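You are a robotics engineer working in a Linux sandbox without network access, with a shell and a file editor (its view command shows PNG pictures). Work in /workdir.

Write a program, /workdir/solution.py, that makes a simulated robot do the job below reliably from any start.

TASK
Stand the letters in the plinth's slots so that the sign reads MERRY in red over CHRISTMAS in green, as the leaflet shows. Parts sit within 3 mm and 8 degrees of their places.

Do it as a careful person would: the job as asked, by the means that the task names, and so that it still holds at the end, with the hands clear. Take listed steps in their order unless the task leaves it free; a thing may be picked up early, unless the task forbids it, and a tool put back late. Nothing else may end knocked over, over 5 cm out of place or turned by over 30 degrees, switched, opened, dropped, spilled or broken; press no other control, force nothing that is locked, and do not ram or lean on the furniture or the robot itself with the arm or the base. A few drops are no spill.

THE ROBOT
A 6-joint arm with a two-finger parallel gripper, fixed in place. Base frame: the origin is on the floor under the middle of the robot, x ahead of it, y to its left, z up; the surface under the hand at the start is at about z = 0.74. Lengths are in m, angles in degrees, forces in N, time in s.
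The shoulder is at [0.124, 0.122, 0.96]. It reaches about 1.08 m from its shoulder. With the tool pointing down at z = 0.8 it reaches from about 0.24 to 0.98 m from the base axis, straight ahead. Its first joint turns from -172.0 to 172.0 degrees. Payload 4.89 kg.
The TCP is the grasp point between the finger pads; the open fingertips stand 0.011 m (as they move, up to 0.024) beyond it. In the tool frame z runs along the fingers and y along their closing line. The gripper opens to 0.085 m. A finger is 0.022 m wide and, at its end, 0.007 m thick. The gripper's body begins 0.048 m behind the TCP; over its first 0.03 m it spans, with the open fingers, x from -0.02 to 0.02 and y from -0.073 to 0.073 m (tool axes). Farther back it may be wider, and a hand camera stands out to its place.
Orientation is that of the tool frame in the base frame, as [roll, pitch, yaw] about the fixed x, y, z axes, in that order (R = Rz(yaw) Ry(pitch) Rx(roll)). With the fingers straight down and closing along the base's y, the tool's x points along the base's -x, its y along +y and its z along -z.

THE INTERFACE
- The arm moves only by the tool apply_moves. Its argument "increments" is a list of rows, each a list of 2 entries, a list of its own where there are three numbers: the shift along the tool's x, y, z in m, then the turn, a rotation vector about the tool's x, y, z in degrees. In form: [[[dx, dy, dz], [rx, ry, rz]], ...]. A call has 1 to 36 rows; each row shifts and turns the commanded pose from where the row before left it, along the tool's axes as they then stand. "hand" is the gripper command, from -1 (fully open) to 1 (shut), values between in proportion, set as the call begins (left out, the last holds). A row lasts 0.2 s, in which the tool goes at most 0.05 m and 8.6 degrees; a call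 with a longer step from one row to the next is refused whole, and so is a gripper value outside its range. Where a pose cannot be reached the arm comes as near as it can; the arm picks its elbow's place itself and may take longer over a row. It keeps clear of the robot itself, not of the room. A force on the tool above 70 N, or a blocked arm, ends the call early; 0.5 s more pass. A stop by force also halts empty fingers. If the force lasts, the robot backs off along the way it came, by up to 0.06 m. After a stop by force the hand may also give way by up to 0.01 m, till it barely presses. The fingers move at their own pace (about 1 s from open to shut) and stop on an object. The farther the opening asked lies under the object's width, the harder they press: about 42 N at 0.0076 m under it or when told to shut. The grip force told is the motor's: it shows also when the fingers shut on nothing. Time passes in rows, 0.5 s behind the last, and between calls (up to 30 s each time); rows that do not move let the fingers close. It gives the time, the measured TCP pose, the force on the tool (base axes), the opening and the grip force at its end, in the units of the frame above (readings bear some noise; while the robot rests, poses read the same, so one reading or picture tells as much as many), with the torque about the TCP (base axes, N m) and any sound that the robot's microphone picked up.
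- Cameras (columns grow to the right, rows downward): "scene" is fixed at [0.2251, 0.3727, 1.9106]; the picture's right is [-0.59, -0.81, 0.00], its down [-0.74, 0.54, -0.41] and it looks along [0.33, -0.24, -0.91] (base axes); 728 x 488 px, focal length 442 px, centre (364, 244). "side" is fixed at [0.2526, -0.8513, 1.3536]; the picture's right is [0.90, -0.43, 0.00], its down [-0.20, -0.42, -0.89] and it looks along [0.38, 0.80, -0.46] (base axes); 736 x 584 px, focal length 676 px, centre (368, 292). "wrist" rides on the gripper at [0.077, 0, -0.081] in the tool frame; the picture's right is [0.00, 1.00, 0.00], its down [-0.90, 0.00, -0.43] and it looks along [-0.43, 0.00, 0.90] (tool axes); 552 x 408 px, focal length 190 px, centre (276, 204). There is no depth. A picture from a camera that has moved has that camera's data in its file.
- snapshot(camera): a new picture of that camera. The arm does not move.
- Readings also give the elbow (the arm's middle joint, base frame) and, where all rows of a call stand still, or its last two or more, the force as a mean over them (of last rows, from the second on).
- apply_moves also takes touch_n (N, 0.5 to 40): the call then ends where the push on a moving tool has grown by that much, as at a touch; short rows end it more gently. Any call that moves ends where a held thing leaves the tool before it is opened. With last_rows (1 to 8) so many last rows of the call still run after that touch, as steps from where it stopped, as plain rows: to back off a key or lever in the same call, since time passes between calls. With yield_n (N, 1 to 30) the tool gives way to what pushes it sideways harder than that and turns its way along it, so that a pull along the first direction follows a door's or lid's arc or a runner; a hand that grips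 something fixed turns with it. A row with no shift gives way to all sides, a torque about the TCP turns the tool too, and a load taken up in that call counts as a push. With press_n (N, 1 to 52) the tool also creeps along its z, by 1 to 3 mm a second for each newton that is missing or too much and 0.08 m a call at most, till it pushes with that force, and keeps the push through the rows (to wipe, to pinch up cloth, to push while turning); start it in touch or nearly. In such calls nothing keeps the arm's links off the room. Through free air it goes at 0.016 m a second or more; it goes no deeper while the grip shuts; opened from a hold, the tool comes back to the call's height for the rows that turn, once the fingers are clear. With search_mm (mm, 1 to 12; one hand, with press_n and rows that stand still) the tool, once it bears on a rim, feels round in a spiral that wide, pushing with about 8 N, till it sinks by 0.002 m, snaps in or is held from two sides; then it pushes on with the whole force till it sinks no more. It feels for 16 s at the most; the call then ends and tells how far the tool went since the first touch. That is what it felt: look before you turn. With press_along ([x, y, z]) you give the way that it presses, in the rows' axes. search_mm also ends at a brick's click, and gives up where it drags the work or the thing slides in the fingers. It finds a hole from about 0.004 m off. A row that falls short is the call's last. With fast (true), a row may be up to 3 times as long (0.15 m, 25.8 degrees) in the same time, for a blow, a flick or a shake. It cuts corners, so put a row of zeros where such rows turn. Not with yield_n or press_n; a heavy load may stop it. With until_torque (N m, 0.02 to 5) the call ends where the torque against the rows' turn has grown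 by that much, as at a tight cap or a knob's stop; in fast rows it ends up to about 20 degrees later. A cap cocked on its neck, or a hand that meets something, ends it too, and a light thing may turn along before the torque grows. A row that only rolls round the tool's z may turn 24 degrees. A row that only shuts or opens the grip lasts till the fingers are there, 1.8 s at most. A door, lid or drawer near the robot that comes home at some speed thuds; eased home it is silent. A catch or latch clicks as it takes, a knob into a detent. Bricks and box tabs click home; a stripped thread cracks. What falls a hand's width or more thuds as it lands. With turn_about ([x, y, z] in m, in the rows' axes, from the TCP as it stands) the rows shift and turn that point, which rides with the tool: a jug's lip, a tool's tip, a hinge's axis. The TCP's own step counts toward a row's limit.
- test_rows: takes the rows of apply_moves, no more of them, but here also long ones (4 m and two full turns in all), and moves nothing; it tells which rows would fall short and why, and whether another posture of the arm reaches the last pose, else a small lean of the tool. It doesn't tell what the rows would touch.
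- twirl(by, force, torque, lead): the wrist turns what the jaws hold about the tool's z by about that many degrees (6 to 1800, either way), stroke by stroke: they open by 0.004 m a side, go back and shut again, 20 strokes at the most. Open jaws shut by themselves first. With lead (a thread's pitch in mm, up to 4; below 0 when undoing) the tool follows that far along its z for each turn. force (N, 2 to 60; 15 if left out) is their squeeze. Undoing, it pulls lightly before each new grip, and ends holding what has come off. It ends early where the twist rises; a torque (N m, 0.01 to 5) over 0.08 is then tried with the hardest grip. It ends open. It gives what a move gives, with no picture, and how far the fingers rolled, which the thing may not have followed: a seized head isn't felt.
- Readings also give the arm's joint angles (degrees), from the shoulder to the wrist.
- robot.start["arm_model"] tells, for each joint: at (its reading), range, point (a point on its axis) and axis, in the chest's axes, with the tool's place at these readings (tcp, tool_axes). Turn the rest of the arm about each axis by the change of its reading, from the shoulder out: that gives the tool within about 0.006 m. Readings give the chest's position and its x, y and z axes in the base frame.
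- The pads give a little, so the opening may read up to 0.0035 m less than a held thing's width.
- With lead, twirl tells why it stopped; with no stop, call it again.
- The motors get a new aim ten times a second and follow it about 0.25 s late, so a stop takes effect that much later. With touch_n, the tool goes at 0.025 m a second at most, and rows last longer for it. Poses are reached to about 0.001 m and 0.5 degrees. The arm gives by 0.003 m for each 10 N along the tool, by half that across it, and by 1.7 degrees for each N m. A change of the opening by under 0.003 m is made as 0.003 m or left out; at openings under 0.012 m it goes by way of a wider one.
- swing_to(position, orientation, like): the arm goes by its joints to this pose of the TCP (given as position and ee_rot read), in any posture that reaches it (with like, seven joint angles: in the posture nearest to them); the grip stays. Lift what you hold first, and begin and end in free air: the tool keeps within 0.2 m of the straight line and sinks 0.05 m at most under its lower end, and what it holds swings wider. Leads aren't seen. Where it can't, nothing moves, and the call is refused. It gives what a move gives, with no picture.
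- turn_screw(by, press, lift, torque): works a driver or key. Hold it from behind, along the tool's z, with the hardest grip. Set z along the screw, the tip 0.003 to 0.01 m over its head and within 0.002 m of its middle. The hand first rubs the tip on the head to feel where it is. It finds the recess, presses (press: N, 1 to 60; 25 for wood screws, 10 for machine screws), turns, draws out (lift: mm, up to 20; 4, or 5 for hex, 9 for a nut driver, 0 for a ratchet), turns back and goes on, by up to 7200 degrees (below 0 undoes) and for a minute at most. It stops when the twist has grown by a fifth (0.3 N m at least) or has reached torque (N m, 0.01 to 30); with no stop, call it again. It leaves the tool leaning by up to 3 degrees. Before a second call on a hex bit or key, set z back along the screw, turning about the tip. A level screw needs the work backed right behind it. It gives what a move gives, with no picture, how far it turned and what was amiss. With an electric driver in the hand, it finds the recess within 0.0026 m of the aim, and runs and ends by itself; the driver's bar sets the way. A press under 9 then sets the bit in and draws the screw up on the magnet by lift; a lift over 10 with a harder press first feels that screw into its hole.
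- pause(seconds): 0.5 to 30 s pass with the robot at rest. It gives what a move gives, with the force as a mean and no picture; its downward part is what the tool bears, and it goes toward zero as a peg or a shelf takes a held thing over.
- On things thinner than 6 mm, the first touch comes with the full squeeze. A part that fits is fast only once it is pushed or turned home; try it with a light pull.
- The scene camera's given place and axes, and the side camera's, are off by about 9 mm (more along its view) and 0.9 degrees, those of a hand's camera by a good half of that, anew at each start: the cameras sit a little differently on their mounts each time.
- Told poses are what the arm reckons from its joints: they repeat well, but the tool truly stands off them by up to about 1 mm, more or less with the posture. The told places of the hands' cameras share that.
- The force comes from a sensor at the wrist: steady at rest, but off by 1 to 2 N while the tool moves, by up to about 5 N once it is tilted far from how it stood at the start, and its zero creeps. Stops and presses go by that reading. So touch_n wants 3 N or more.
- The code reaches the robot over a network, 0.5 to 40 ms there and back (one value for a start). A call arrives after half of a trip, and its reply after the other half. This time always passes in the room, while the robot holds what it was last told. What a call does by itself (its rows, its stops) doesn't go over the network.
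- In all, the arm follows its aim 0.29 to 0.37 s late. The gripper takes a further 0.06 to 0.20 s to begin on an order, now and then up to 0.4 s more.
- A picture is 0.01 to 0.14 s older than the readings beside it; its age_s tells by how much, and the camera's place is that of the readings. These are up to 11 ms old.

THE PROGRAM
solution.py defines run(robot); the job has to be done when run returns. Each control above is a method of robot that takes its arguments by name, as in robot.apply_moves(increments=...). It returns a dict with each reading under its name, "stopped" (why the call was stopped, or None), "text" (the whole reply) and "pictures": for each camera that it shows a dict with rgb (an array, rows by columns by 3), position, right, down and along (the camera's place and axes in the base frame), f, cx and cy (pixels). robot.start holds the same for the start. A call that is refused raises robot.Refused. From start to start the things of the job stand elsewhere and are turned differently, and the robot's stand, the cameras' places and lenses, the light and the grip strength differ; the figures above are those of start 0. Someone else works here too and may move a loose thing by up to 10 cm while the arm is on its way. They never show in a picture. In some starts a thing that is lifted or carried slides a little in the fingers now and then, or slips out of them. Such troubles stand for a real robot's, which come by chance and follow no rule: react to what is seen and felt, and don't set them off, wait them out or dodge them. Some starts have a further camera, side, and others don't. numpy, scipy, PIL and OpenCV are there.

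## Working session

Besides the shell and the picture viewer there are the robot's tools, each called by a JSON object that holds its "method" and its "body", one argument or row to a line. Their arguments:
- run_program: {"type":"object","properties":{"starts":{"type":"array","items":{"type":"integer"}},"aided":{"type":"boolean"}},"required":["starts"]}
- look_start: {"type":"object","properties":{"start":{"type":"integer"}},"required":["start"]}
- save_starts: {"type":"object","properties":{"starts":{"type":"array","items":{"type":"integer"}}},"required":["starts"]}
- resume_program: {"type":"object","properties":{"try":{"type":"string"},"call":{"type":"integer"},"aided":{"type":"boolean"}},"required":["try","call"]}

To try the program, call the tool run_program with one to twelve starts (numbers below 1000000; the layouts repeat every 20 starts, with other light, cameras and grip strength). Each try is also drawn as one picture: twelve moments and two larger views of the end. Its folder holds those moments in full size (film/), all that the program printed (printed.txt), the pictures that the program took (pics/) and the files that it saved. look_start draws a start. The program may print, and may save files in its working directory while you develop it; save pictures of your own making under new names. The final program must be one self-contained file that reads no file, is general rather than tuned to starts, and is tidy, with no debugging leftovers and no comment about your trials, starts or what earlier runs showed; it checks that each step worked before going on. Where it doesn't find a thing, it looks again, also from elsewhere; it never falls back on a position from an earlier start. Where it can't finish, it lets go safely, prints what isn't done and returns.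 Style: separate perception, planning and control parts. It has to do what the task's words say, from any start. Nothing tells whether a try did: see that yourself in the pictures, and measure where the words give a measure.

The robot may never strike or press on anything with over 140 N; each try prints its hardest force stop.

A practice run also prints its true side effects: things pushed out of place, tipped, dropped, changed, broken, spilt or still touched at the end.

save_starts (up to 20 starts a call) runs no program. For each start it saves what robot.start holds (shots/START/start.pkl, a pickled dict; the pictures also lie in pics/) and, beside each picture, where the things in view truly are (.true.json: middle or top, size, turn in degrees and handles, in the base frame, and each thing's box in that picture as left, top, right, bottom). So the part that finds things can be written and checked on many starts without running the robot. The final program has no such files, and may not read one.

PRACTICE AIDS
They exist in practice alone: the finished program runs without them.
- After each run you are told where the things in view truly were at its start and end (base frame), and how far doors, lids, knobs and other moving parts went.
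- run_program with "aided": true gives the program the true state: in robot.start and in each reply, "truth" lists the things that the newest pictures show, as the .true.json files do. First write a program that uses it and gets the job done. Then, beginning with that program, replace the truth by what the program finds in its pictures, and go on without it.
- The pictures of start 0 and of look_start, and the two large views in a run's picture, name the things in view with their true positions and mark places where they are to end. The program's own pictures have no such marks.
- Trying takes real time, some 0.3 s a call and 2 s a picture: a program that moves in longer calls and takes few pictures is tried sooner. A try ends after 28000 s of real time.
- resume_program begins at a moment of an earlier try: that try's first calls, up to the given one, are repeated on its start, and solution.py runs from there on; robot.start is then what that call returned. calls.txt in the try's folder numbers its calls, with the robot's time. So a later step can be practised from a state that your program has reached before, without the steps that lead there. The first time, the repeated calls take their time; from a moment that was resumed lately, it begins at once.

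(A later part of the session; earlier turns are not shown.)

```bash
cd /workdir; cat src/a_head.py src/d2_scene.py
```

```text
"""Stands the letters of a MERRY CHRISTMAS sign in the slots of its plinth.

The hand camera surveys the table and is calibrated on the plinth's slots. Each letter is found by
fitting its shape to the pictures, taken by its faces and pushed home, in the leaflet's order.
A letter that lies down or is awkward to reach is first stood up on a free spot. After a step that
fails, the robot looks again and plans anew; at the end it checks the whole sign.
"""

import itertools
from collections import Counter
from contextlib import suppress
from dataclasses import dataclass, replace
from functools import cached_property, lru_cache

import cv2
import numpy as np
from scipy import ndimage
from scipy.optimize import least_squares, linear_sum_assignment
from scipy.spatial import ConvexHull
from scipy.spatial.transform import Rotation

# ======================================================================================
# Geometry
# ======================================================================================

MM = 0.001
UP = np.array([0.0, 0.0, 1.0])
TOOL_DOWN = np.diag([-1.0, 1.0, -1.0])


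def dot(a, b):
    return (a * b).sum(-1)


def unit(v):
    return v / np.maximum(np.linalg.norm(v, axis=-1, keepdims=True), 1e-12)


def turn(axis, degrees):
    return Rotation.from_euler(axis, degrees, degrees=True).as_matrix()


def make_pose(position=(0, 0, 0), rotation=np.eye(3)):
    position, rotation = np.asarray(position, float), np.asarray(rotation, float)
    pose = np.zeros(np.broadcast_shapes(position.shape[:-1], rotation.shape[:-2]) + (4, 4))
    pose[..., :3, :3], pose[..., :3, 3], pose[..., 3, 3] = rotation, position, 1.0
    return pose


def twist_pose(twist):
    """The pose given by a shift and a rotation vector in radians."""
    return make_pose(twist[:3], Rotation.from_rotvec(twist[3:]).as_matrix())


def inverse(pose):
    return np.linalg.inv(pose)


def shifted(pose, shift):
    """The pose moved along the base axes."""
    return make_pose(shift) @ pose


def to_world(pose, points):
    return points @ np.swapaxes(pose[..., :3, :3], -1, -2) + (pose[:3, 3] if pose.ndim == 2 else pose[..., None, :3, 3])


def to_local(pose, points):
    return (points - pose[:3, 3]) @ pose[:3, :3]


def angle_between(a, b):
    """The angle in degrees between the orientations of poses."""
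    trace = (a[..., :3, :3] * b[..., :3, :3]).sum((-1, -2))
    return np.degrees(np.arccos(np.clip((trace - 1) / 2, -1, 1)))


def distance_between(a, b):
    return np.linalg.norm(a[..., :3, 3] - b[..., :3, 3], axis=-1)


def heading(pose):
    return np.degrees(np.arctan2(pose[1, 0], pose[0, 0]))


def grid(*axes):
    """All combinations of the values along the axes, one a row."""
    return np.stack(np.meshgrid(*axes, indexing="ij"), -1).reshape(-1, len(axes)).astype(float)


def steps(low, high, step):
    """Evenly spaced values from low to high, at most a step apart."""
    return np.linspace(low, high, int(np.ceil((high - low) / step - 1e-9)) + 1)


@dataclass
class Box:
    pose: np.ndarray
    half: np.ndarray

    @staticmethod
    def between(frame, low, high):
        low, high = np.array(low, float), np.array(high, float)
        return Box(frame @ make_pose((low + high) / 2), (high - low) / 2)

    @property
    def corners(self):
        return to_world(self.pose, grid(*[(-h, h) for h in self.half]))

    def distance(self, points):
        out = np.abs(to_local(self.pose, points)) - self.half
        return np.linalg.norm(np.maximum(out, 0), axis=-1) + np.minimum(out.max(-1), 0)

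    def _crossing(self, eye, rays):
        """How far along each ray it enters the box, and whether it meets the box at all."""
        origin, rays = to_local(self.pose, eye), rays @ self.pose[:3, :3] + 1e-12
        near, far = -np.inf, np.inf
        for k in range(3):
            a, b = (-self.half[k] - origin[k]) / rays[..., k], (self.half[k] - origin[k]) / rays[..., k]
            near, far = np.maximum(near, np.minimum(a, b)), np.minimum(far, np.maximum(a, b))
        return near, (near < far) & (far > 0)

    def hides(self, eye, points):
        """Whether the box lies between the eye and each point."""
        near, meets = self._crossing(eye, points - eye)
        return meets & (near < 1)

    def entry_height(self, eye, rays):
        """The height at which each ray meets the box, or -1."""
        near, meets = self._crossing(eye, rays)
        return np.where(meets, eye[2] + near * rays[..., 2], -1.0)


def track_plinth(views, plinth, letters, reaches=(6.0, 3.0, 2.0)):
    """Draws the plinth's pose onto its edges and the letters in it; None if the pictures don't show it near there."""
    seated = [letter for letter in letters if letter.slot]
    points, inward = plinth_edges([slot for slot in SLOTS if slot not in [letter.slot for letter in seated]], True)
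    patches = [(letter, patch) for letter in seated for patch in patches_of(
        views, letter.middle, letter.colour, 2, plinth_boxes(plinth), [other for other in letters if other is not letter])]
    for reach in reaches:
        world, way = to_world(plinth, points), inward @ plinth[:3, :3].T
        parts, expected = [], 0
        for view in views:
            found, at, normal = measure_edges(view, world, way, reach, plinth_boxes(plinth))
            gain = dot(view.project(world + way * MM) - view.project(world), normal)
            shift = dot(at - view.project(world), normal) / np.maximum(gain, 0.01) * MM
            parts.append([part[found & (gain > 0.4)] for part in (world, way, shift, np.minimum(gain, 1.5) ** 2)])
            expected += np.abs(inward[view.shows(world + 2 * MM * UP, plinth_boxes(plinth)) & (gain > 0.4), :2]).sum(0)
        edges = sum(len(part[0]) for part in parts)
        for letter, patch in patches:
            at, normal, shift, labels = patch.contour_misfit(letter.shape, letter.slot.seat(plinth), reach * MM)
            parts.append([part[labels == PAINT] for part in (at, normal, shift, np.full(len(at), 0.1 * patch.weight))])
        at, normal, shift, weights = (np.concatenate(part) for part in zip(*parts))
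        arm, normal = to_local(plinth, at), normal @ plinth[:3, :3]
        rows = np.column_stack([normal[:, :2], np.cross(arm, normal)[:, 2] / 0.1])
        change = robust_solve(rows, shift, weights, 0.3 * reach * MM)
        plinth = moved_on_table(plinth, change * [1, 1, 1 / 0.1])
    # Edges have to fit both across and along the plinth. Where its letters hide them, these have to fit instead.
    fitting = np.abs(normal[:edges, :2])[np.abs(shift - rows @ change)[:edges] < 1.2 * MM].sum(0)
    right, wrong = sum((patch.weight * np.array(patch.overlap(letter.shape, letter.slot.seat(plinth)))
                        for letter, patch in patches), np.zeros(2))
    return plinth if (fitting > np.maximum(0.3 * expected, 2.5)).all() or right > 4 * wrong + 800 else None


# ======================================================================================
# Perception: the scene as a whole
# ======================================================================================


class Clutter:
    """The height of the other things on the table, and where the table is bare."""

    CELL = 2.5 * MM
    LEVELS = np.array([21, 45, 70, 95, 120, 150]) * MM

    def __init__(self, low, high, table):
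        self.table = table
        self.volume = Volume(low, high, [table + HOLDER_HEIGHT - MM], self.CELL)
        self.corners = np.array([[*low[:2], table], [*high[:2], table + self.LEVELS[-1]]])
        self.places = self.volume.points(grid([0], *map(range, self.volume.size)).astype(int))
        self.height = np.zeros(self.volume.size, np.float32)
        self.bare = np.zeros(self.volume.size, bool)
        self._fields = []

    def _pixels(self, points):
        return (points[..., :2] - self.volume.low)[..., ::-1] / self.CELL

    def _spread(self, mask):
        """The distance of each cell from the mask."""
        return np.minimum(cv2.distanceTransform((~mask).view(np.uint8), cv2.DIST_L2, 5), 400) * np.float32(self.CELL)

    def _thick(self, mask, radius):
        """The parts of the mask that a disc of that radius fits into."""
        return mask & (self._spread(self._spread(~mask) > radius) < 1.5 * radius)

    def _straight(self, mask, length):
        """The parts of the mask that lie on straight lines of that length."""
        half, wide = int(length / self.CELL / 2), cv2.dilate(mask.view(np.uint8), np.ones((2, 2), np.uint8))
        lines = np.zeros_like(wide)
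        for angle in np.radians(np.arange(0, 180, 5)):
            end = np.round(half * np.array([np.cos(angle), np.sin(angle)])).astype(int)
            kernel = cv2.line(np.zeros((2 * half + 1,) * 2, np.uint8), tuple(half - end), tuple(half + end), 1)
            lines |= cv2.morphologyEx(wide, cv2.MORPH_OPEN, kernel)
        return mask & (self._spread(lines > 0) < 0.015)

    def update(self, views, low, high, blockers, letters, heaps):
        """Maps the holders, the tray's rim and the heaps (a cloud of points) between low and high anew."""
        def images_of(view):
            vote = 1 - np.maximum(*view.paint.values()) / np.float32(255)
            light = view.brightness
            ridge = ramp(light / (cv2.morphologyEx(light, cv2.MORPH_OPEN, np.ones((9, 9))) + 0.01), 1.05, 1.18)
            return [view.greyness * ramp(light, 0.2, 0.3) * vote, ridge * vote, vote]

        grey, ridge, votes = np.moveaxis(self.volume.gather(views, images_of, blockers)[0], -1, 0)
        seen = votes > 0.6
        low_things = self._thick(seen & (grey < 0.12 * votes), 0.02)
        low_things |= self._straight(seen & (ridge > 0.4 * votes) & (grey > 0.5 * votes), 0.09)
        for letter in letters:
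            if letter.corners[:, 2].min() < self.table + 4 * MM:
                low_things &= letter.distance(self.places).reshape(seen.shape) > 2.5 * MM
        height = low_things * self.LEVELS[0]
        cells = np.clip(np.round(self._pixels(heaps)).astype(int), 0, np.array(height.shape[::-1]) - 1)
        np.maximum.at(height, (cells[:, 1], cells[:, 0]), heaps[:, 2] - self.table)
        inside = ((self.places[:, :2] > low[:2]) & (self.places[:, :2] < high[:2])).all(1).reshape(seen.shape)
        self.height[inside] = height[inside]
        self.bare[inside] = ~self._thick(~seen | (grey < 0.8 * votes), 0.014)[inside]
        self._fields = [self._spread(self.height > below + 1e-4) for below in np.r_[0, self.LEVELS[:-1]]]

    def distance(self, points):
        pixels, height = self._pixels(points), points[..., 2] - self.table
        return np.min([np.hypot(np.maximum(sample(field, pixels, 1.0) - self.CELL / 2, 0), np.maximum(height - level, 0))
                       for field, level in zip(self._fields, self.LEVELS)], axis=0)

    def room(self, points):
        """How far the table is bare around each point."""
        return sample(self._spread(~self.bare | (self.height > 0)), self._pixels(points))


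class Scene:
    """What is known of the table and of the things on it."""

    def __init__(self):
        self.table = TABLE_GUESS
        self.plinth = None
        self.leaflet = None
        self.wall = None
        self.letters = []
        self.clutter = None
        self.heaps = np.zeros((0, 3))  # points of large things that are as red as the letters
        self.failed_grasps = []  # poses of the tool

    def place_plinth(self, pose):
        self.plinth, self.table = pose, pose[2, 3]
        for letter in self.letters:
            if letter.slot:
                letter.pose = letter.slot.seat(pose)

    def place_leaflet(self, pose):
        """Notes the leaflet's pose. The wall begins right behind the place where its foot is first seen."""
        self.leaflet = pose
        self.wall = self.wall or leaflet_boxes(pose)[1].corners[:, 0].max() + 0.01

    def others(self, letter):
        return [other for other in self.letters if other is not letter]

    @property
    def empty_slots(self):
        return [slot for slot in SLOTS if all(letter.slot != slot for letter in self.letters)]

    @property
    def missing(self):
        """The letters (colour, char) whose place isn't known."""
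        return list((Counter(INVENTORY) - Counter((letter.colour, letter.char) for letter in self.letters)).elements())

    @property
    def front_lane(self):
        """An x at which the hand can cross the table well in front of the leaflet."""
        return 0.55 if self.plinth is None else self.plinth[0, 3] - 0.1

    @property
    def blockers(self):
        """The boxes of the plinth and the leaflet."""
        boxes = [] if self.plinth is None else plinth_boxes(self.plinth)
        return boxes + ([] if self.leaflet is None else leaflet_boxes(self.leaflet))

    @property
    def fixtures(self):
        """The wall, the mantel shelf on it and the leaflet's stand; until they are seen, all that is behind the plinth."""
        if self.leaflet is None:
            return [Box.between(np.eye(4), (self.front_lane + 0.2, -2, 0), (3, 2, 3))]
        return [Box.between(np.eye(4), (self.wall, -2, 0), (3, 2, 3)),
                Box.between(np.eye(4), (self.wall - 0.32, -2, self.table + 0.6), (3, 2, 3)),
                Box.between(self.leaflet, (0.09, -LEAFLET_HALF, 0), (LEAFLET_DEPTH, LEAFLET_HALF, 0.15))]

    @property
    def things(self):
        return self.blockers + self.fixtures + self.letters + ([] if self.clutter is None else [self.clutter])


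class Observer:
    """Brings the scene up to date with what pictures show."""

    def __init__(self, scene):
        self.scene = scene

    def _patches(self, letter, views, least_share=0.35):
        scene = self.scene
        patches = patches_of(views, letter.middle, letter.colour, 6, scene.blockers, scene.others(letter),
                             scene.heaps if letter.colour == "red" else None)
        return [patch for patch in patches if patch.shown_share(letter.shape, letter.pose) > least_share]

    def _rename(self, letter, char):
        """Gives the letter another name, and its old name to a loose letter that had the new one."""
        namesakes = [other for other in self.scene.letters
                     if (other.colour, other.char) == (letter.colour, char) and other.slot is None]
        if (letter.colour, char) in self.scene.missing:
            letter.char = char
        elif namesakes:
            other = min(namesakes, key=lambda item: len(item.views))
            other.char, other.views, letter.char = letter.char, (), char
        return letter.char == char

    def confirm(self, letter, views):
        """Fits the letter anew, checking its name and its facing. False if it is gone, None if the views can't tell."""
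        patches = self._patches(letter, views)
        if len(patches) < 2:
            return None
        score, pose = settle_pose(patches, letter.shape, letter.pose)
        rivals = [(agreement(patches, shape_of(char), pose @ facing), char, pose @ facing)
                  for char in ALPHABETS[letter.colour] for facing in (np.eye(4), ABOUT_FACE)]
        best, char, turned = max(rivals, key=score_of)
        if best > max(score + 0.02, 0.75) and (char == letter.char or self._rename(letter, char)):
            score, pose = settle_pose(patches, letter.shape, turned)
        if score < LEAST_AGREEMENT:
            return False
        letter.pose = pose
        self._note_seat(letter)
        return True

    def recheck(self, letter, view):
        """Whether one more view shows the letter where it was; if so, its pose is refined."""
        patches = self._patches(letter, [view], 0.25)
        if not patches:
            return True
        pose = fit_pose(patches, letter.shape, letter.pose, np.eye(6)[[0, 1, 5]], (4, 3, 2))
        if agreement(patches, letter.shape, pose) < 0.5 or not letter.is_near(pose, 3 * MM, 8):
            return False
        if letter.views:
            patches += self._patches(letter, letter.views)
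            letter.pose = fit_pose(patches, letter.shape, *at_rest(letter.pose), (1.5, 1.5))
        return True

    def follow_plinth(self, views):
        """Whether the views show the plinth near its known place; if so, its pose is refined."""
        pose = track_plinth(views, self.scene.plinth, self.scene.letters)
        if pose is not None:
            self.scene.place_plinth(pose)
        return pose is not None

    def refind_plinth(self, views):
        """Whether the views show the plinth, wherever it has been moved to; if so, its pose is noted."""
        scene = self.scene
        rough = find_plinth(views, scene.empty_slots, scene.table, scene.plinth[:2, 3] - 0.16, scene.plinth[:2, 3] + 0.16)
        if rough is None:
            return False
        if distance_between(rough, scene.plinth) > 7 * MM or angle_between(rough, scene.plinth) > 2:
            scene.place_plinth(rough)
        return self.follow_plinth(views)

    def _note_seat(self, letter):
        letter.slot = None
        plinth = self.scene.plinth
        for slot in self.scene.empty_slots:
            if str(slot) == str(letter) and any(letter.is_near(seat, 3.5 * MM, 10) for seat in slot.seats(plinth)):
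                letter.slot, letter.pose = slot, slot.seat(plinth)

    def review(self, views, low, high):
        """Checks the known letters between low and high, finds missing ones there, and maps the other things."""
        scene = self.scene
        for letter in list(scene.letters):
            if (letter.middle[:2] > low).all() and (letter.middle[:2] < high).all():
                letter.views = ()
                if self.confirm(letter, views) is False:
                    scene.letters.remove(letter)
        clouds = paint_clouds(views, low - 0.04, high + 0.04, scene.table, scene.blockers)
        elsewhere = ((scene.heaps[:, :2] < low - 0.04) | (scene.heaps[:, :2] > high + 0.04)).any(1)
        heaps = [lump[::3] for lump in lumps(clouds["red"]) if len(lump) >= HEAP_SIZE]
        scene.heaps = np.vstack([scene.heaps[elsewhere], *heaps])
        for leaning in (False, True):
            for letter in find_letters(views, clouds, scene.missing, scene.letters, scene.table, scene.blockers, leaning):
                self._note_seat(letter)
                scene.letters.append(letter)
        scene.clutter = scene.clutter or Clutter(low, high, scene.table)
        scene.clutter.update(views, low, high, scene.blockers, scene.letters, scene.heaps)


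def gaps_to(things, points, radii, limit):
    """The gap between each ball and the nearest of the things, up to the limit."""
    shape, radii = points.shape[:-1], np.broadcast_to(radii, points.shape[:-1]).reshape(-1)
    points = points.reshape(-1, 3)
    gaps = np.full(len(points), limit)
    if not len(points):
        return gaps.reshape(shape)
    low, high = points.T - (radii + limit), points.T + (radii + limit)
    lowest, highest = low.min(1), high.max(1)
    for thing in things:
        corners = thing.corners
        a, b = corners.min(0), corners.max(0)
        if (lowest < b).all() and (highest > a).all():
            near = np.flatnonzero((low[2] < b[2]) & (high[0] > a[0]) & (low[0] < b[0])
                                  & (high[1] > a[1]) & (low[1] < b[1]) & (high[2] > a[2]))
            if len(near):
                gaps[near] = np.minimum(gaps[near], thing.distance(points[near]) - radii[near])
    return gaps.reshape(shape)
```

```bash
cd /workdir; cat src/h1_lookout.py src/h2_handler.py src/z_main.py
```

```text
class Lookout:
    """Moves the camera to where it shows what has to be known."""

    POSTS = ((0.6, 0.1), (0.55, 0.3), (0.55, -0.1), (0.48, 0.1))

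    def __init__(self, arm, observer):
        self.arm, self.observer = arm, observer
        self.planner, self.scene = arm.planner, observer.scene

    def post(self, x, y):
        """A high pose from which the camera overlooks the table."""
        return make_pose((x, y, self.scene.table + 0.3), TOOL_DOWN @ turn("y", -12))

    def _visit(self, poses):
        """Views from those of the poses that the arm can get to, or else one from where it is."""
        self.arm.prepare(0.0)
        views = []
        for pose in poses:
            with suppress(Mishap):
                self.arm.go(pose)
                views.append(self.arm.look())
        return views or [self.arm.look()]

    def _views_of(self, targets, count, known=()):
        return self._visit(self.planner.survey(self.arm.lens, targets, count, self.arm.pose, [view.tool for view in known]))

    def _sign_targets(self):
        return to_world(self.scene.plinth, np.array([slot.middle for slot in SLOTS]))

    def get_bearings(self):
        """Finds the plinth and the leaflet and calibrates the camera; gives the views that it took."""
        scene = self.scene
        for post in self.POSTS:
            views = self._visit([self.post(*post)])
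            scene.plinth = find_plinth(views, SLOTS, scene.table)
            if scene.plinth is not None:
                behind = to_world(scene.plinth, grid([0.12, 0.18], [-0.24, -0.2, 0.2, 0.24], [0.03]))
                views += self._views_of(np.vstack([self._sign_targets(), behind]), 10, views)
                plinth = calibrate(self.arm.lens, views, scene.plinth)
                leaflet = None if plinth is None else find_leaflet(views, plinth)
                if leaflet is not None:
                    scene.place_plinth(plinth)
                    scene.place_leaflet(leaflet)
                    return views
        raise Mishap("the plinth and its leaflet were not found")

    def _area(self, low, high):
        return grid(steps(low[0], high[0], 0.05), steps(low[1], high[1], 0.05), [self.scene.table + 0.035])

    def survey(self, known=()):
        """Looks over the whole table. Known views, of an empty plinth, go into a finer calibration."""
        scene = self.scene
        x, y = scene.plinth[:2, 3]
        low, high = np.array([x - 0.42, y - 0.65]), np.array([scene.wall, y + 0.72])
        targets = self._area(low + [0.05, 0.13], high - [0.04, 0.12])
        views = [*known, *self._views_of(targets, 32 - len(known) * 2 // 3, known)]
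        plinth = calibrate(self.arm.lens, views, scene.plinth) if known else None
        if plinth is not None:
            scene.place_plinth(plinth)
        elif not self.observer.refind_plinth(views):
            self.locate_plinth()
        leaflet = find_leaflet(views, scene.plinth)
        if leaflet is not None:
            scene.place_leaflet(leaflet)
        self.observer.review(views, low, high)

    def search(self, place, radius=0.16):
        """Looks anew at all that is around a place."""
        low, high = place[:2] - radius, place[:2] + radius
        views = self._views_of(self._area(low, high), 10)
        if gaps_to(plinth_boxes(self.scene.plinth), place, 0.0, 1.0) < radius and not self.observer.refind_plinth(views):
            self.locate_plinth()
        self.observer.review(views, low, high)

    def locate_plinth(self):
        """Looks for the plinth from above, from one post after another."""
        views = []
        for post in self.POSTS:
            views += self._visit([self.post(*post)])
            if self.observer.refind_plinth(views):
                return
        raise Mishap("the plinth was not found again")

    def inspect(self, letter):
        """Checks a letter's name and pose from near by."""
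        views = self._visit(self.planner.close_views(self.arm.lens, letter, 2, self.arm.pose))
        shown = self.observer.confirm(letter, views)
        if shown is None:
            views += self._views_of(letter.middle[None], 3, views)
            shown = self.observer.confirm(letter, views)
        if shown is False:
            self.scene.letters.remove(letter)
            raise Mishap(f"the {letter} is not where it was", letter.middle)
        letter.views = tuple(views)

    def check_sign(self):
        """Checks that each letter is home in its slot; one that isn't counts as loose again."""
        self.locate_plinth()
        views = self._views_of(self._sign_targets() + 0.03 * UP, 10)
        self.observer.follow_plinth(views)
        for letter in [letter for letter in self.scene.letters if letter.slot]:
            if not self.observer.confirm(letter, views):
                with suppress(Mishap):
                    self.inspect(letter)


class Handler:
    """Takes, carries and leaves letters, and checks each step."""

    def __init__(self, arm, observer, strategy):
        self.arm, self.observer, self.strategy, self.scene = arm, observer, strategy, observer.scene
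        self.letter = None  # that the hand holds
        self.grasp = None
        self.unloaded = 0.0  # the upward force that the wrist felt before it took the letter
        self.plinth_sought = False  # whether the last insertion was broken off to look for the plinth

    def carry_out(self, move):
        if isinstance(move, Slide):
            self._slide(move)
            return
        self._take(move)
        leave = move.leave.moved_to(move.goal @ self.grasp.pose)
        if move.slot is None:
            self._put_down(leave)
        else:
            self._insert(move.slot, leave)

    def let_go(self):
        """Puts down what the hand still holds: on a free spot or, failing that, right below."""
        for margin in Strategy.MARGINS:
            leave = self.letter and self.strategy.without([], margin).set_down(self.letter, self.grasp)
            if leave:
                with suppress(Mishap):
                    self._put_down(leave)
        if self.letter:
            self.arm.follow([shifted(self.arm.aim, -0.3 * UP)], step=0.004, touch_n=5)
            self.arm.set_opening(self.grasp.width + 0.015)
            self.arm.rise(0.1)
            self.letter = None

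    def _check_hold(self):
        if self.arm.opening < self.grasp.width - 4 * MM:
            letter, self.letter, place = self.letter, None, self.arm.pose[:3, 3]
            self.arm.rise(0.08)
            raise Mishap(f"the {letter} slipped out of the fingers", place)

    def _carry(self, goal, **options):
        try:
            self.arm.go(goal, to_world(inverse(self.grasp.pose), self.letter.shape.skin), **options)
        finally:
            self._check_hold()

    def _approach(self, letter, access):
        """Goes to where the access begins and looks at the letter; gives the access for the pose that is then seen."""
        arm, planned = self.arm, letter.pose
        arm.prepare(access.opening)
        try:
            arm.go(access.outside)
        except Mishap:
            self.scene.failed_grasps.append(access.tool)
            raise
        if not self.observer.recheck(letter, arm.look()):
            self.scene.letters.remove(letter)
            raise Mishap(f"the {letter} is not as it was seen", letter.middle)
        return access.moved_to(letter.pose @ inverse(planned) @ access.tool)

    def _slide(self, slide):
        """Moves the letter along with the fingertips. It has to be looked at afterwards."""
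        arm, letter = self.arm, slide.letter
        touch = self._approach(letter, slide.touch)
        self.scene.failed_grasps.append(touch.tool)
        arm.follow([touch.outside, shifted(touch.tool, -6 * MM * slide.pressed * UP)], step=0.002, touch_n=4)
        if abs(arm.pose[2, 3] - touch.tool[2, 3]) < 3 * MM:
            start = arm.pose[:3, 3]
            if slide.pressed:
                arm.press_down(6)
            arm.follow([shifted(arm.aim, slide.shift)], step=0.005, touch_n=15 if slide.pressed else 5)
            letter.pose = shifted(letter.pose, (arm.pose[:3, 3] - start) * [1, 1, 0])
        letter.views = ()
        arm.follow([shifted(arm.aim, LIFT * UP)], step=0.01)

    def _take(self, transfer):
        arm, letter = self.arm, transfer.letter
        access = self._approach(letter, transfer.take)
        arm.follow([access.outside, access.tool], step=0.01, touch_n=5)
        if distance_between(arm.pose, access.tool) < 2.5 * MM:
            # The pads centre the letter between them; along them it is gripped where the tool has really come to.
            off = inverse(access.tool) @ arm.pose
            roll = Rotation.from_matrix(off[:3, :3]).as_rotvec()[1]
            grasp = replace(transfer.grasp, pose=transfer.grasp.pose @ twist_pose([off[0, 3], 0, off[2, 3], 0, roll, 0]))
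            self.unloaded = arm.upward_force
            arm.set_opening(0.0)
            if -4 * MM < arm.opening - grasp.width < 3 * MM:
                self.scene.letters.remove(letter)
                self.letter, self.grasp, letter.slot = letter, grasp, None
                if self._lift(transfer.pull):
                    return
                self.letter = None
                self.scene.letters.append(letter)
        self.scene.failed_grasps.append(access.tool)
        arm.set_opening(access.opening)
        arm.follow([access.outside], step=0.01)
        raise Mishap(f"the {letter} could not be picked up", letter.middle)

    def _lift(self, pull=NO_PULL):
        """Frees and lifts the gripped letter; False, with the letter back down, if it sticks in something."""
        arm, start = self.arm, self.arm.aim
        if pull.any() and not arm.follow([shifted(start, pull)], step=0.003, touch_n=6):
            arm.relax()
        for force, wiggle in ((5, 0), (7, 0), (7, 3), (7, -6)):
            if wiggle:
                tenon = make_pose(to_world(inverse(self.grasp.pose), TENON / 2 * UP))
                arm.follow([arm.aim @ tenon @ make_pose(rotation=turn("y", wiggle)) @ inverse(tenon)])
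            height = start[2, 3] + pull[2] + LIFT
            lifted = arm.follow([shifted(arm.aim, (height - arm.aim[2, 3]) * UP)], step=0.005, touch_n=force)
            self._check_hold()
            if lifted and self.unloaded - arm.upward_force < 4.5:
                return True
            if lifted:
                break
            arm.relax()
        arm.follow([shifted(start, pull), start], step=0.005, touch_n=25)
        return False

    def _release(self, leave):
        """Opens the fingers and backs away. The letter is then part of the scene again."""
        arm, letter = self.arm, self.letter
        off = arm.aim[:3, 3] - leave.tool[:3, 3]
        self.letter, letter.pose, letter.views = None, shifted(leave.tool @ inverse(self.grasp.pose), off * [1, 1, 0]), ()
        self.scene.letters.append(letter)
        arm.set_opening(leave.opening)
        arm.follow([shifted(leave.outside, off)], step=0.012)
        return letter

    def _carry_over(self, tool, height):
        """Carries the letter to above the tool pose: by that height or as near to it as the arm reaches."""
        column = shifted(tool, steps(LIFT, height, 0.01)[:, None] * UP)
        self._carry(column[max(np.append(self.arm.planner.kinematics.reaches(column, 5.0), False).argmin() - 1, 0)])

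    def _put_down(self, leave):
        self._carry_over(leave.tool, 0.06)
        if self.arm.follow([shifted(leave.tool, 0.012 * UP)], step=0.004, touch_n=5):
            self.arm.follow([shifted(leave.tool, -0.012 * UP)], step=0.002, touch_n=5)
        self._check_hold()
        self._release(leave).staged = True

    def _aim_anew(self, leave):
        """Checks in a new picture that the plinth has stayed in place, and follows the finer pose that this gives.

        If the picture doesn't show it although it has just been found again, the hand goes on by touch.
        """
        plinth = self.scene.plinth
        shown = self.observer.follow_plinth([self.arm.look()])
        if not (shown or self.plinth_sought) or distance_between(plinth, self.scene.plinth) > 5 * MM:
            self.plinth_sought = True
            raise Mishap("the plinth is not where it was", plinth[:3, 3])
        return leave.moved_to(self.scene.plinth @ inverse(plinth) @ leave.tool)

    def _push_home(self, tool, search_mm):
        """Lowers the hand toward the tool pose, feeling for the slot if the letter lands on the rim; whether it went in."""
        arm = self.arm
        arm.follow([shifted(tool, (arm.aim[2, 3] - tool[2, 3]) * UP), shifted(tool, -7 * MM * UP)], step=0.002, touch_n=12)
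        self._check_hold()
        landed = arm.pose[2, 3]
        if landed - tool[2, 3] < 2 * MM:
            return True
        entered = landed - tool[2, 3] < TENON - 4 * MM
        if not entered:
            arm.press_down(12, search_mm=search_mm)
            # A letter that topples on the rim sinks too, but it turns the hand with it.
            entered = landed - arm.pose[2, 3] > 4 * MM and angle_between(arm.pose, tool) < 5
        if entered and arm.pose[2, 3] - tool[2, 3] > 2 * MM:
            arm.press_down(18, yield_n=2)
        arm.relax()
        self._check_hold()
        return entered

    def _insert(self, slot, leave):
        """Stands the letter in the slot. It counts as home if it was felt to bottom out; else it has to be looked at."""
        arm = self.arm
        self._carry_over(leave.tool, 0.085)
        leave = self._aim_anew(leave)
        self._carry(shifted(leave.tool, LIFT * UP), step=0.01, touch_n=10)
        leave = self._aim_anew(leave)
        self.plinth_sought = False
        for search_mm in (4, 8):
            if self._push_home(leave.tool, search_mm) or not self._lift():
                home = abs(arm.pose[2, 3] - leave.tool[2, 3]) < 2 * MM
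                letter = self._release(leave)
                if home:
                    letter.slot, letter.pose = slot, slot.seat(self.scene.plinth)
                return
        raise Mishap(f"the {self.letter} did not go into its slot", arm.pose[:3, 3])


# ======================================================================================
# The job
# ======================================================================================


class Job:
    ROUNDS = 3
    STEPS = 18

    def __init__(self, robot):
        self.scene = Scene()
        planner, observer = Planner(Kinematics(robot.start), self.scene), Observer(self.scene)
        self.arm = Arm(robot, planner)
        self.strategy = Strategy(planner)
        self.lookout = Lookout(self.arm, observer)
        self.handler = Handler(self.arm, observer, self.strategy)

    def build_sign(self):
        self.lookout.survey(self.lookout.get_bearings())
        for letter in self.strategy.would_be_shut_in():
            self._advance(letter, None)
        for _ in range(self.ROUNDS):
            self._fill_in_order()
            self.lookout.check_sign()
            if not self.scene.empty_slots:
                return

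    def _fill_in_order(self):
        """Always works on the first empty slot, so that a letter that had to make way goes back at once."""
        passed = []
        for _ in range(2 * len(SLOTS)):
            slot = next((slot for slot in self.scene.empty_slots if slot not in passed), None)
            if slot is None:
                return
            self._fill(slot)
            if slot in self.scene.empty_slots:
                passed.append(slot)

    def _fill(self, slot):
        """Works on the slot until it is filled, or until a new survey doesn't show a way either."""
        letter, surveyed = None, False
        for _ in range(self.STEPS):
            if slot not in self.scene.empty_slots:
                return
            if letter not in self.strategy.candidates(slot):
                letter = self.strategy.choose(slot)
            if letter is None or not self._advance(letter, slot):
                if surveyed:
                    return
                self.lookout.survey()
                surveyed = True

    def _advance(self, letter, slot):
        """Tries one move that brings the letter nearer to its slot, and looks again if it fails; False if there is none."""
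        try:
            name = str(letter)
            if letter in self.scene.letters and not letter.views:
                self.lookout.inspect(letter)
            if letter not in self.scene.letters or letter.slot or str(letter) != name:
                return True
            move = self.strategy.next_move(letter, slot)
            if move is None:
                return False
            if move.letter is letter or move.letter.views:
                self.handler.carry_out(move)
            else:
                self.lookout.inspect(move.letter)
        except Mishap as mishap:
            print(f"Trying again: {mishap}.")
            self.handler.let_go()
            if mishap.place is not None:
                self.lookout.search(mishap.place)
        return True

    def withdraw(self):
        """Leaves the hand empty and clear of everything."""
        self.handler.let_go()
        self.arm.rise(0.1)
        with suppress(Mishap):
            self.arm.go(self.lookout.post(self.scene.front_lane - 0.05, 0.1))


def run(robot):
    job = Job(robot)
    try:
        job.build_sign()
    except Exception as error:  # whatever it is, the hand has to let go safely
        print(f"Stopped: {error}.")
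    job.withdraw()
    if job.scene.empty_slots:
        print("Not in place:", ", ".join(str(slot) for slot in job.scene.empty_slots))
    else:
        print("The sign reads MERRY CHRISTMAS.")
```

```bash
cd /workdir; cat src/d1_letters.py
```

```text
# ======================================================================================
# Perception: the letters
# ======================================================================================

WOOD, PAINT = 1, 2
LEAST_AGREEMENT = 0.6
HEAP_SIZE = 4000  # points; a larger lump of paint is not a letter
LEANING = [turn("y", roll) @ turn("z", spin) for roll in (30, 60, 90, 120, 150)
           for spin in np.arange(0, 360, 30 / np.sin(np.radians(roll)))]


class Patch:
    """Part of a picture, turned toward one place and scaled so that a letter there has a fixed size."""

    SIZE = 176
    CELL = 0.65 * MM
    MIDDLE = (SIZE - 1) / 2

    def __init__(self, view, centre, colour, blockers=(), others=(), cloud=None):
        along = unit(centre - view.eye)
        right = unit(np.cross(view.pose[:3, 1], along))
        self.pose = make_pose(view.eye, np.stack([right, np.cross(along, right), along], 1))
        self.range = np.linalg.norm(centre - view.eye)
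        self.f = self.range / self.CELL
        self.pixel = self.range / view.lens.f * (along @ view.pose[:3, 2]) ** 1.5
        self.weight = 1 / (self.pixel / MM + 0.3) ** 2
        to_patch = np.array([[self.f, 0, self.MIDDLE], [0, self.f, self.MIDDLE], [0, 0, 1]])
        warp = view.lens.matrix @ view.pose[:3, :3].T @ self.pose[:3, :3] @ inverse(to_patch)

        def cut(image):
            return cv2.warpPerspective(image, warp, (self.SIZE,) * 2, flags=cv2.INTER_LINEAR | cv2.WARP_INVERSE_MAP)

        self.paint, self.wood = cut(view.paint[colour]) / np.float32(255), cut(view.wood) / np.float32(255)
        hidden = (sum(cut(paint) for name, paint in view.paint.items() if name != colour) > 100).astype(np.uint8)
        coarse = grid(*[np.arange(1.5, self.SIZE, 4) - self.MIDDLE] * 2)[:, ::-1] * self.CELL
        coarse = to_world(self.pose, np.insert(coarse, 2, self.range, axis=1))
        for box in blockers:
            hidden |= np.kron(box.hides(view.eye, coarse).reshape(self.SIZE // 4, -1), np.ones((4, 4), np.uint8))
        for other in others:
            ahead = to_local(self.pose, other.middle)
            if ahead[2] > 0.03 and np.abs(ahead[:2]).max() < 0.045 + ahead[2] * self.MIDDLE / self.f:
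                labels = self.draw(other.shape, other.pose)
                if ahead[2] < self.range:
                    hidden |= labels > 0
                elif other.colour == colour:
                    hidden |= labels == PAINT
        if cloud is not None:
            at = np.round(self.project(cloud)).astype(int)
            at = at[((at >= 0) & (at < self.SIZE)).all(1)]
            dots = np.zeros_like(hidden)
            dots[at[:, 1], at[:, 0]] = 1
            hidden |= cv2.dilate(dots, np.ones((9, 9), np.uint8))
        rim = 2 * int(self.pixel / self.CELL) + 3
        hidden = cv2.dilate(hidden, np.ones((rim, rim), np.uint8))
        self.valid = ((cut(view.clear) > 0) & (hidden == 0)).astype(np.float32)

    def project(self, points):
        local = to_local(self.pose, points)
        return local[..., :2] * (self.f / np.maximum(local[..., 2:], 1e-3)) + self.MIDDLE

    def draw(self, shape, pose):
        """The letter as it would show: WOOD, PAINT or 0 for each pixel."""
        labels = np.zeros((self.SIZE,) * 2, np.uint8)
        eye = to_local(pose, self.pose[:3, 3])
        parts = [([BASE_OUTLINE], WOOD), (shape.outlines, PAINT)]
        for outlines, label in parts if eye[2] > BAR_TOP else parts[::-1]:
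            rims = [np.round(np.clip(self.project(to_world(pose, on_layers(o))), -999, 999) * 16).astype(np.int32)
                    .reshape(2, -1, 2) for o in outlines]
            cv2.fillPoly(labels, [rim[int(eye[1] > 0)] for rim in rims], label, shift=4)
            for front, back in rims:
                for quad in np.stack([front, back, np.roll(back, 1, 0), np.roll(front, 1, 0)], 1):
                    cv2.fillConvexPoly(labels, quad, label, shift=4)
        return labels

    def soften(self, mask):
        return cv2.GaussianBlur(mask.astype(np.float32), (0, 0), 0.6 * self.pixel / self.CELL)

    def contour_misfit(self, shape, pose, reach):
        """Points on the letter's contour, the outward direction at each, and how far out the pictured contour lies."""
        labels = self.draw(shape, pose)
        offsets = np.linspace(-1, 1, 13) * max(reach, 1.6 * self.pixel) / self.CELL
        found = []
        for (points, along), label, seen in ((shape.paint_edges, PAINT, self.paint), (shape.wood_edges, WOOD, self.wood)):
            points = to_world(pose, points)
            at = self.project(points)
            normal = unit(self.project(points + along @ pose[:3, :3].T * MM) - at)[:, ::-1] * [1, -1]
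            solid = (labels >= label).astype(np.float32)
            step = sample(solid, at - 1.6 * normal) - sample(solid, at + 1.6 * normal)
            on = np.abs(step) > 0.85
            points, at, normal = points[on], at[on], normal[on] * np.sign(step[on])[:, None]
            seen = seen if label == PAINT else np.maximum(seen, self.paint)
            layers = np.dstack([seen, self.soften(solid), self.valid])
            lines = sample(layers, at[:, None] + offsets[:, None] * normal[:, None])
            good = (lines[..., 2].min(1) > 0.5) & (lines[:, -1, 0] < (0.98 if label == PAINT else 0.3))
            if label == WOOD:
                good &= (lines[:, 0, 0] > 0.7) & (sample(labels, at - 1.6 * normal) == WOOD)
            shift = (lines[..., 0] - lines[..., 1]).sum(1) * (offsets[1] - offsets[0]) * self.CELL
            found.append((points[good], normal[good] @ self.pose[:3, :2].T, shift[good], np.full(good.sum(), label)))
        return [np.concatenate(part) for part in zip(*found)]

    def shown_share(self, shape, pose):
        """The share of the letter's paint that nothing would hide."""
        paint = self.draw(shape, pose) == PAINT
        return (self.valid * paint).sum() / (paint.sum() + 1)

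    def overlap(self, shape, pose):
        """The areas in which picture and letter agree and disagree."""
        labels = self.draw(shape, pose)
        paint, wood = self.soften(labels == PAINT), self.soften(labels == WOOD)
        near = self.valid * (cv2.blur((labels > 0).astype(np.float32), (41, 41)) > 0.01)
        wrong = np.maximum(np.abs(paint - self.paint) - 0.25, 0) / 0.75
        bare = np.maximum(wood - self.wood - self.paint - 0.25, 0) / 0.75
        return (near * np.minimum(paint, self.paint)).sum(), (near * (wrong + 0.5 * bare)).sum()


def patches_of(views, centre, colour, count, blockers=(), others=(), cloud=None):
    """Patches from the views that show the place best and from different sides."""
    around = centre + grid(*[(-0.015, 0.015)] * 3)
    rays = np.array([view.eye - centre for view in views])
    worth = np.array([view.shows(around, blockers).mean() for view in views]) ** 2 / (dot(rays, rays) + 0.01)
    worth[np.linalg.norm(rays, axis=1) > 0.65] = 0
    patches = []
    while len(patches) < count and (worth > 0.3).any():
        best = worth.argmax()
        patches.append(Patch(views[best], centre, colour, blockers, others, cloud))
        worth *= 1 - 0.6 * ramp(unit(rays) @ unit(rays[best]), 0.85, 1.0)
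        worth[best] = 0
    return patches


def robust_solve(rows, values, weights, scale):
    """Damped least squares that distrusts misfits beyond the scale."""
    change = np.zeros(rows.shape[1])
    for _ in range(4):
        trust = weights / (1 + ((values - rows @ change) / scale) ** 2)
        change = np.linalg.solve((rows.T * trust) @ rows + 0.5 * np.eye(len(change)), (rows.T * trust) @ values)
    return change


def fit_pose(patches, shape, pose, freedom=np.eye(6), reaches=(5, 4, 3, 2, 1.5)):
    """Draws the pose onto the pictured contours. The rows of freedom are the shifts and turns that it may make."""
    lever = np.r_[1, 1, 1, [1 / 0.03] * 3]
    for reach in np.array(reaches) * MM:
        middle = to_world(pose, LETTER_MIDDLE)
        rows, shifts, weights = [], [], []
        for patch in patches:
            points, normals, shift, labels = patch.contour_misfit(shape, pose, reach)
            swell = [(labels == label) * patch.pixel / MM for label in (WOOD, PAINT)]
            gains = np.hstack([normals, np.cross(points - middle, normals)]) * lever @ freedom.T
            rows.append(np.column_stack([gains, *swell]))
            shifts.append(shift)
            weights.append(patch.weight * np.where(labels == PAINT, 1.0, 0.5))
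        change = robust_solve(np.vstack(rows), np.concatenate(shifts), np.concatenate(weights), 0.4 * reach)
        twist = change[:-2] @ freedom * lever
        pose = make_pose(middle) @ twist_pose(twist) @ make_pose(-middle) @ pose
    return pose


def agreement(patches, shape, pose):
    """How well the letter at this pose explains the pictures, from 0 to 1."""
    right, wrong = sum(patch.weight * np.array(patch.overlap(shape, pose)) for patch in patches)
    return right / (right + wrong + 30)


def score_of(reading):
    return reading[0]


def at_rest(pose):
    """The pose made exactly upright or flat if it nearly is, and the freedom that is then left to it."""
    for axis in (pose[:3, 2], pose[:3, 1], -pose[:3, 1]):
        if axis[2] > np.cos(np.radians(3.5)):
            middle = to_world(pose, LETTER_MIDDLE)
            level = twist_pose(np.r_[0, 0, 0, np.cross(axis, UP)])
            return make_pose(middle) @ level @ make_pose(-middle) @ pose, np.eye(6)[[0, 1, 2, 5]]
    return pose, np.eye(6)


def settle_pose(patches, shape, pose):
    """The best fit near a pose, and its agreement."""
    pose, freedom = at_rest(fit_pose(patches, shape, pose, reaches=(4, 3, 2, 2)))
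    pose = fit_pose(patches, shape, pose, freedom, (1.5, 1.5))
    return agreement(patches, shape, pose), pose


class Volume:
    """A grid over part of the table, into which pictures are cast."""

    def __init__(self, low, high, heights, cell):
        self.low, self.cell, self.heights = np.array(low[:2], float), cell, np.array(heights)
        self.size = tuple(np.ceil((np.array(high[:2]) - self.low) / cell).astype(int))

    def points(self, cells):
        return np.column_stack([self.low + cells[:, 1:] * self.cell, self.heights[cells[:, 0]]])

    def cast(self, view, images, blockers):
        """The values that the images have at each cell, weighted by nearness; zero where the cell is hidden."""
        rays = view.lens.rays @ view.pose[:3, :3].T.astype(np.float32)
        drop = np.maximum(-rays[..., 2], 1e-3)
        reach = (view.eye[2] - self.heights[0]) / drop
        weight = view.clear * (reach < 0.75) * np.minimum(0.33 / reach, 1) ** 2
        layers = (np.dstack(images) * weight[..., None]).astype(np.float32)
        hit = np.full(drop.shape, -1, np.float32)
        for box in blockers:
            hit = np.maximum(hit, box.entry_height(view.eye, rays))
        camera = view.lens.matrix @ inverse(view.pose)[:3]
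        for height in self.heights:
            warp = camera @ [[0, self.cell, self.low[0]], [self.cell, 0, self.low[1]], [0, 0, height], [0, 0, 1]]
            yield cv2.warpPerspective(cv2.copyTo(layers, (hit < height).view(np.uint8)), warp, self.size[::-1],
                                      flags=cv2.INTER_LINEAR | cv2.WARP_INVERSE_MAP)

    def gather(self, views, images_of, blockers):
        total = None
        for view in views:
            images = images_of(view)
            if total is None:
                total = np.zeros((len(self.heights), *self.size, len(images)), np.float32)
            for layer, cast in zip(total, self.cast(view, images, blockers)):
                layer += cast
        return total


def paint_clouds(views, low, high, table, blockers):
    """For each colour, the points that have it in nearly all views."""
    def images_of(view):
        red, green = (view.paint[colour] / np.float32(255) for colour in ("red", "green"))
        return [red, 1 - green, green, 1 - red]

    volume = Volume(low, high, table + np.arange(2 * MM, 0.15, 3 * MM), 3 * MM)
    total = volume.gather(views, images_of, blockers)
    return {colour: volume.points(np.argwhere(total[..., k] > 0.75 * total[..., k + 1] + 0.25))
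            for colour, k in (("red", 0), ("green", 2))}


def lumps(cloud):
    """The cloud's connected parts."""
    if not len(cloud):
        return []
    cells = tuple(np.round((cloud - cloud.min(0)) / (3 * MM)).astype(int).T)
    filled = np.zeros([c.max() + 1 for c in cells], bool)
    filled[cells] = True
    labels = ndimage.label(filled, np.ones((3, 3, 3)))[0][cells]
    return [cloud[labels == k] for k in np.flatnonzero(np.bincount(labels) >= 50)]


def rough_poses(lump, shape, table, leaning):
    """Resting poses, and leaning ones if asked, by how much of the letter lies in the lump."""
    low = lump.min(0) - 0.06
    filled = np.zeros(np.ceil((lump.max(0) + 0.06 - low) / (3 * MM)).astype(int), np.float32)
    filled[tuple(np.round((lump - low) / (3 * MM)).astype(int).T)] = 1
    filled = ndimage.gaussian_filter(filled, 0.9)
    spread = np.maximum(np.ptp(lump, axis=0) / 2 - 0.022, 3 * MM)
    places = lump.mean(0) + grid(*[steps(-s, s, max(3 * MM, s / 4)) for s in spread])
    core = shape.core[::3] - shape.core.mean(0)
    found = []
    for k, rest in enumerate(shape.rests + LEANING * leaning):
        rotations = turn("z", np.arange(0, 360, 12.0)[:, None]) @ rest
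        cells = np.round((places[:, None, None] - low + core @ rotations.transpose(0, 2, 1)) / (3 * MM)).astype(int)
        score = filled[cells[..., 0], cells[..., 1], cells[..., 2]].mean(-1)
        lowest = ((shape.skin - shape.core.mean(0)) @ rest[2]).min()
        score -= 20 * np.maximum(table - 3 * MM - places[:, 2:] - lowest, 0) + 0.03 * (k > 0)
        best = score.max(0)
        for j in np.flatnonzero((best >= np.roll(best, 1)) & (best >= np.roll(best, -1))):
            place = places[score[:, j].argmax()] - rotations[j] @ shape.core.mean(0)
            found.append((best[j], make_pose(place, rotations[j])))
    return sorted(found, key=lambda item: -item[0])


def readings_of(lump, chars, patches, table, leaning):
    """For each of these letters, the pose that explains the lump best, with its agreement."""
    readings = {}
    for char in chars:
        shape = shape_of(char)
        rough = [pose for _, pose in rough_poses(lump, shape, table, leaning)[:40 if leaning else 10]]
        rough.sort(key=lambda pose: -agreement(patches[:4], shape, pose))
        fits = [fit_pose(patches[:4], shape, pose, reaches=(5, 4, 3)) for pose in rough[:8 if leaning else 3]]
        readings[char] = max(((agreement(patches, shape, pose), pose) for pose in fits), key=score_of)
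    best = max(score for score, _ in readings.values())
    for char, (score, pose) in readings.items():
        if score > best - 0.15:
            readings[char] = settle_pose(patches, shape_of(char), pose)
    return readings


def find_letters(views, clouds, wanted, known, table, blockers, leaning):
    """Finds as many as it can of the wanted letters (colour, char) in the clouds, apart from the known ones."""
    least = LEAST_AGREEMENT if leaning else 0.75
    found = []
    for colour, cloud in clouds.items():
        chars = [char for paint, char in wanted if paint == colour]
        for letter in known:
            cloud = cloud[letter.distance(cloud) > 5 * MM]
        queue = [lump for lump in lumps(cloud) if len(lump) < HEAP_SIZE]
        all_readings = []
        while queue and chars:
            lump = queue.pop()
            apart = cloud[((cloud < lump.min(0) - 4 * MM) | (cloud > lump.max(0) + 4 * MM)).any(1)]
            patches = patches_of(views, lump.mean(0), colour, 8, blockers, known, apart[::1 + len(apart) // 20000])
            if len(patches) < 2:
                continue
            readings = readings_of(lump, set(chars) if leaning else ALPHABETS[colour], patches, table, leaning)
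            char = max(readings, key=lambda c: readings[c][0])
            if readings[char][0] > least:
                all_readings.append(readings)
                queue += lumps(lump[Letter(colour, char, readings[char][1]).distance(lump) > 7 * MM])
        if all_readings:
            scores = np.array([[readings[char][0] for char in chars] for readings in all_readings])
            best = np.array([max(readings.values(), key=score_of)[0] for readings in all_readings])
            fair = (scores > least) & (scores > best[:, None] - 0.1)
            found += [Letter(colour, chars[j], all_readings[i][chars[j]][1])
                      for i, j in zip(*linear_sum_assignment(-scores * fair)) if fair[i, j]]
    return found
```

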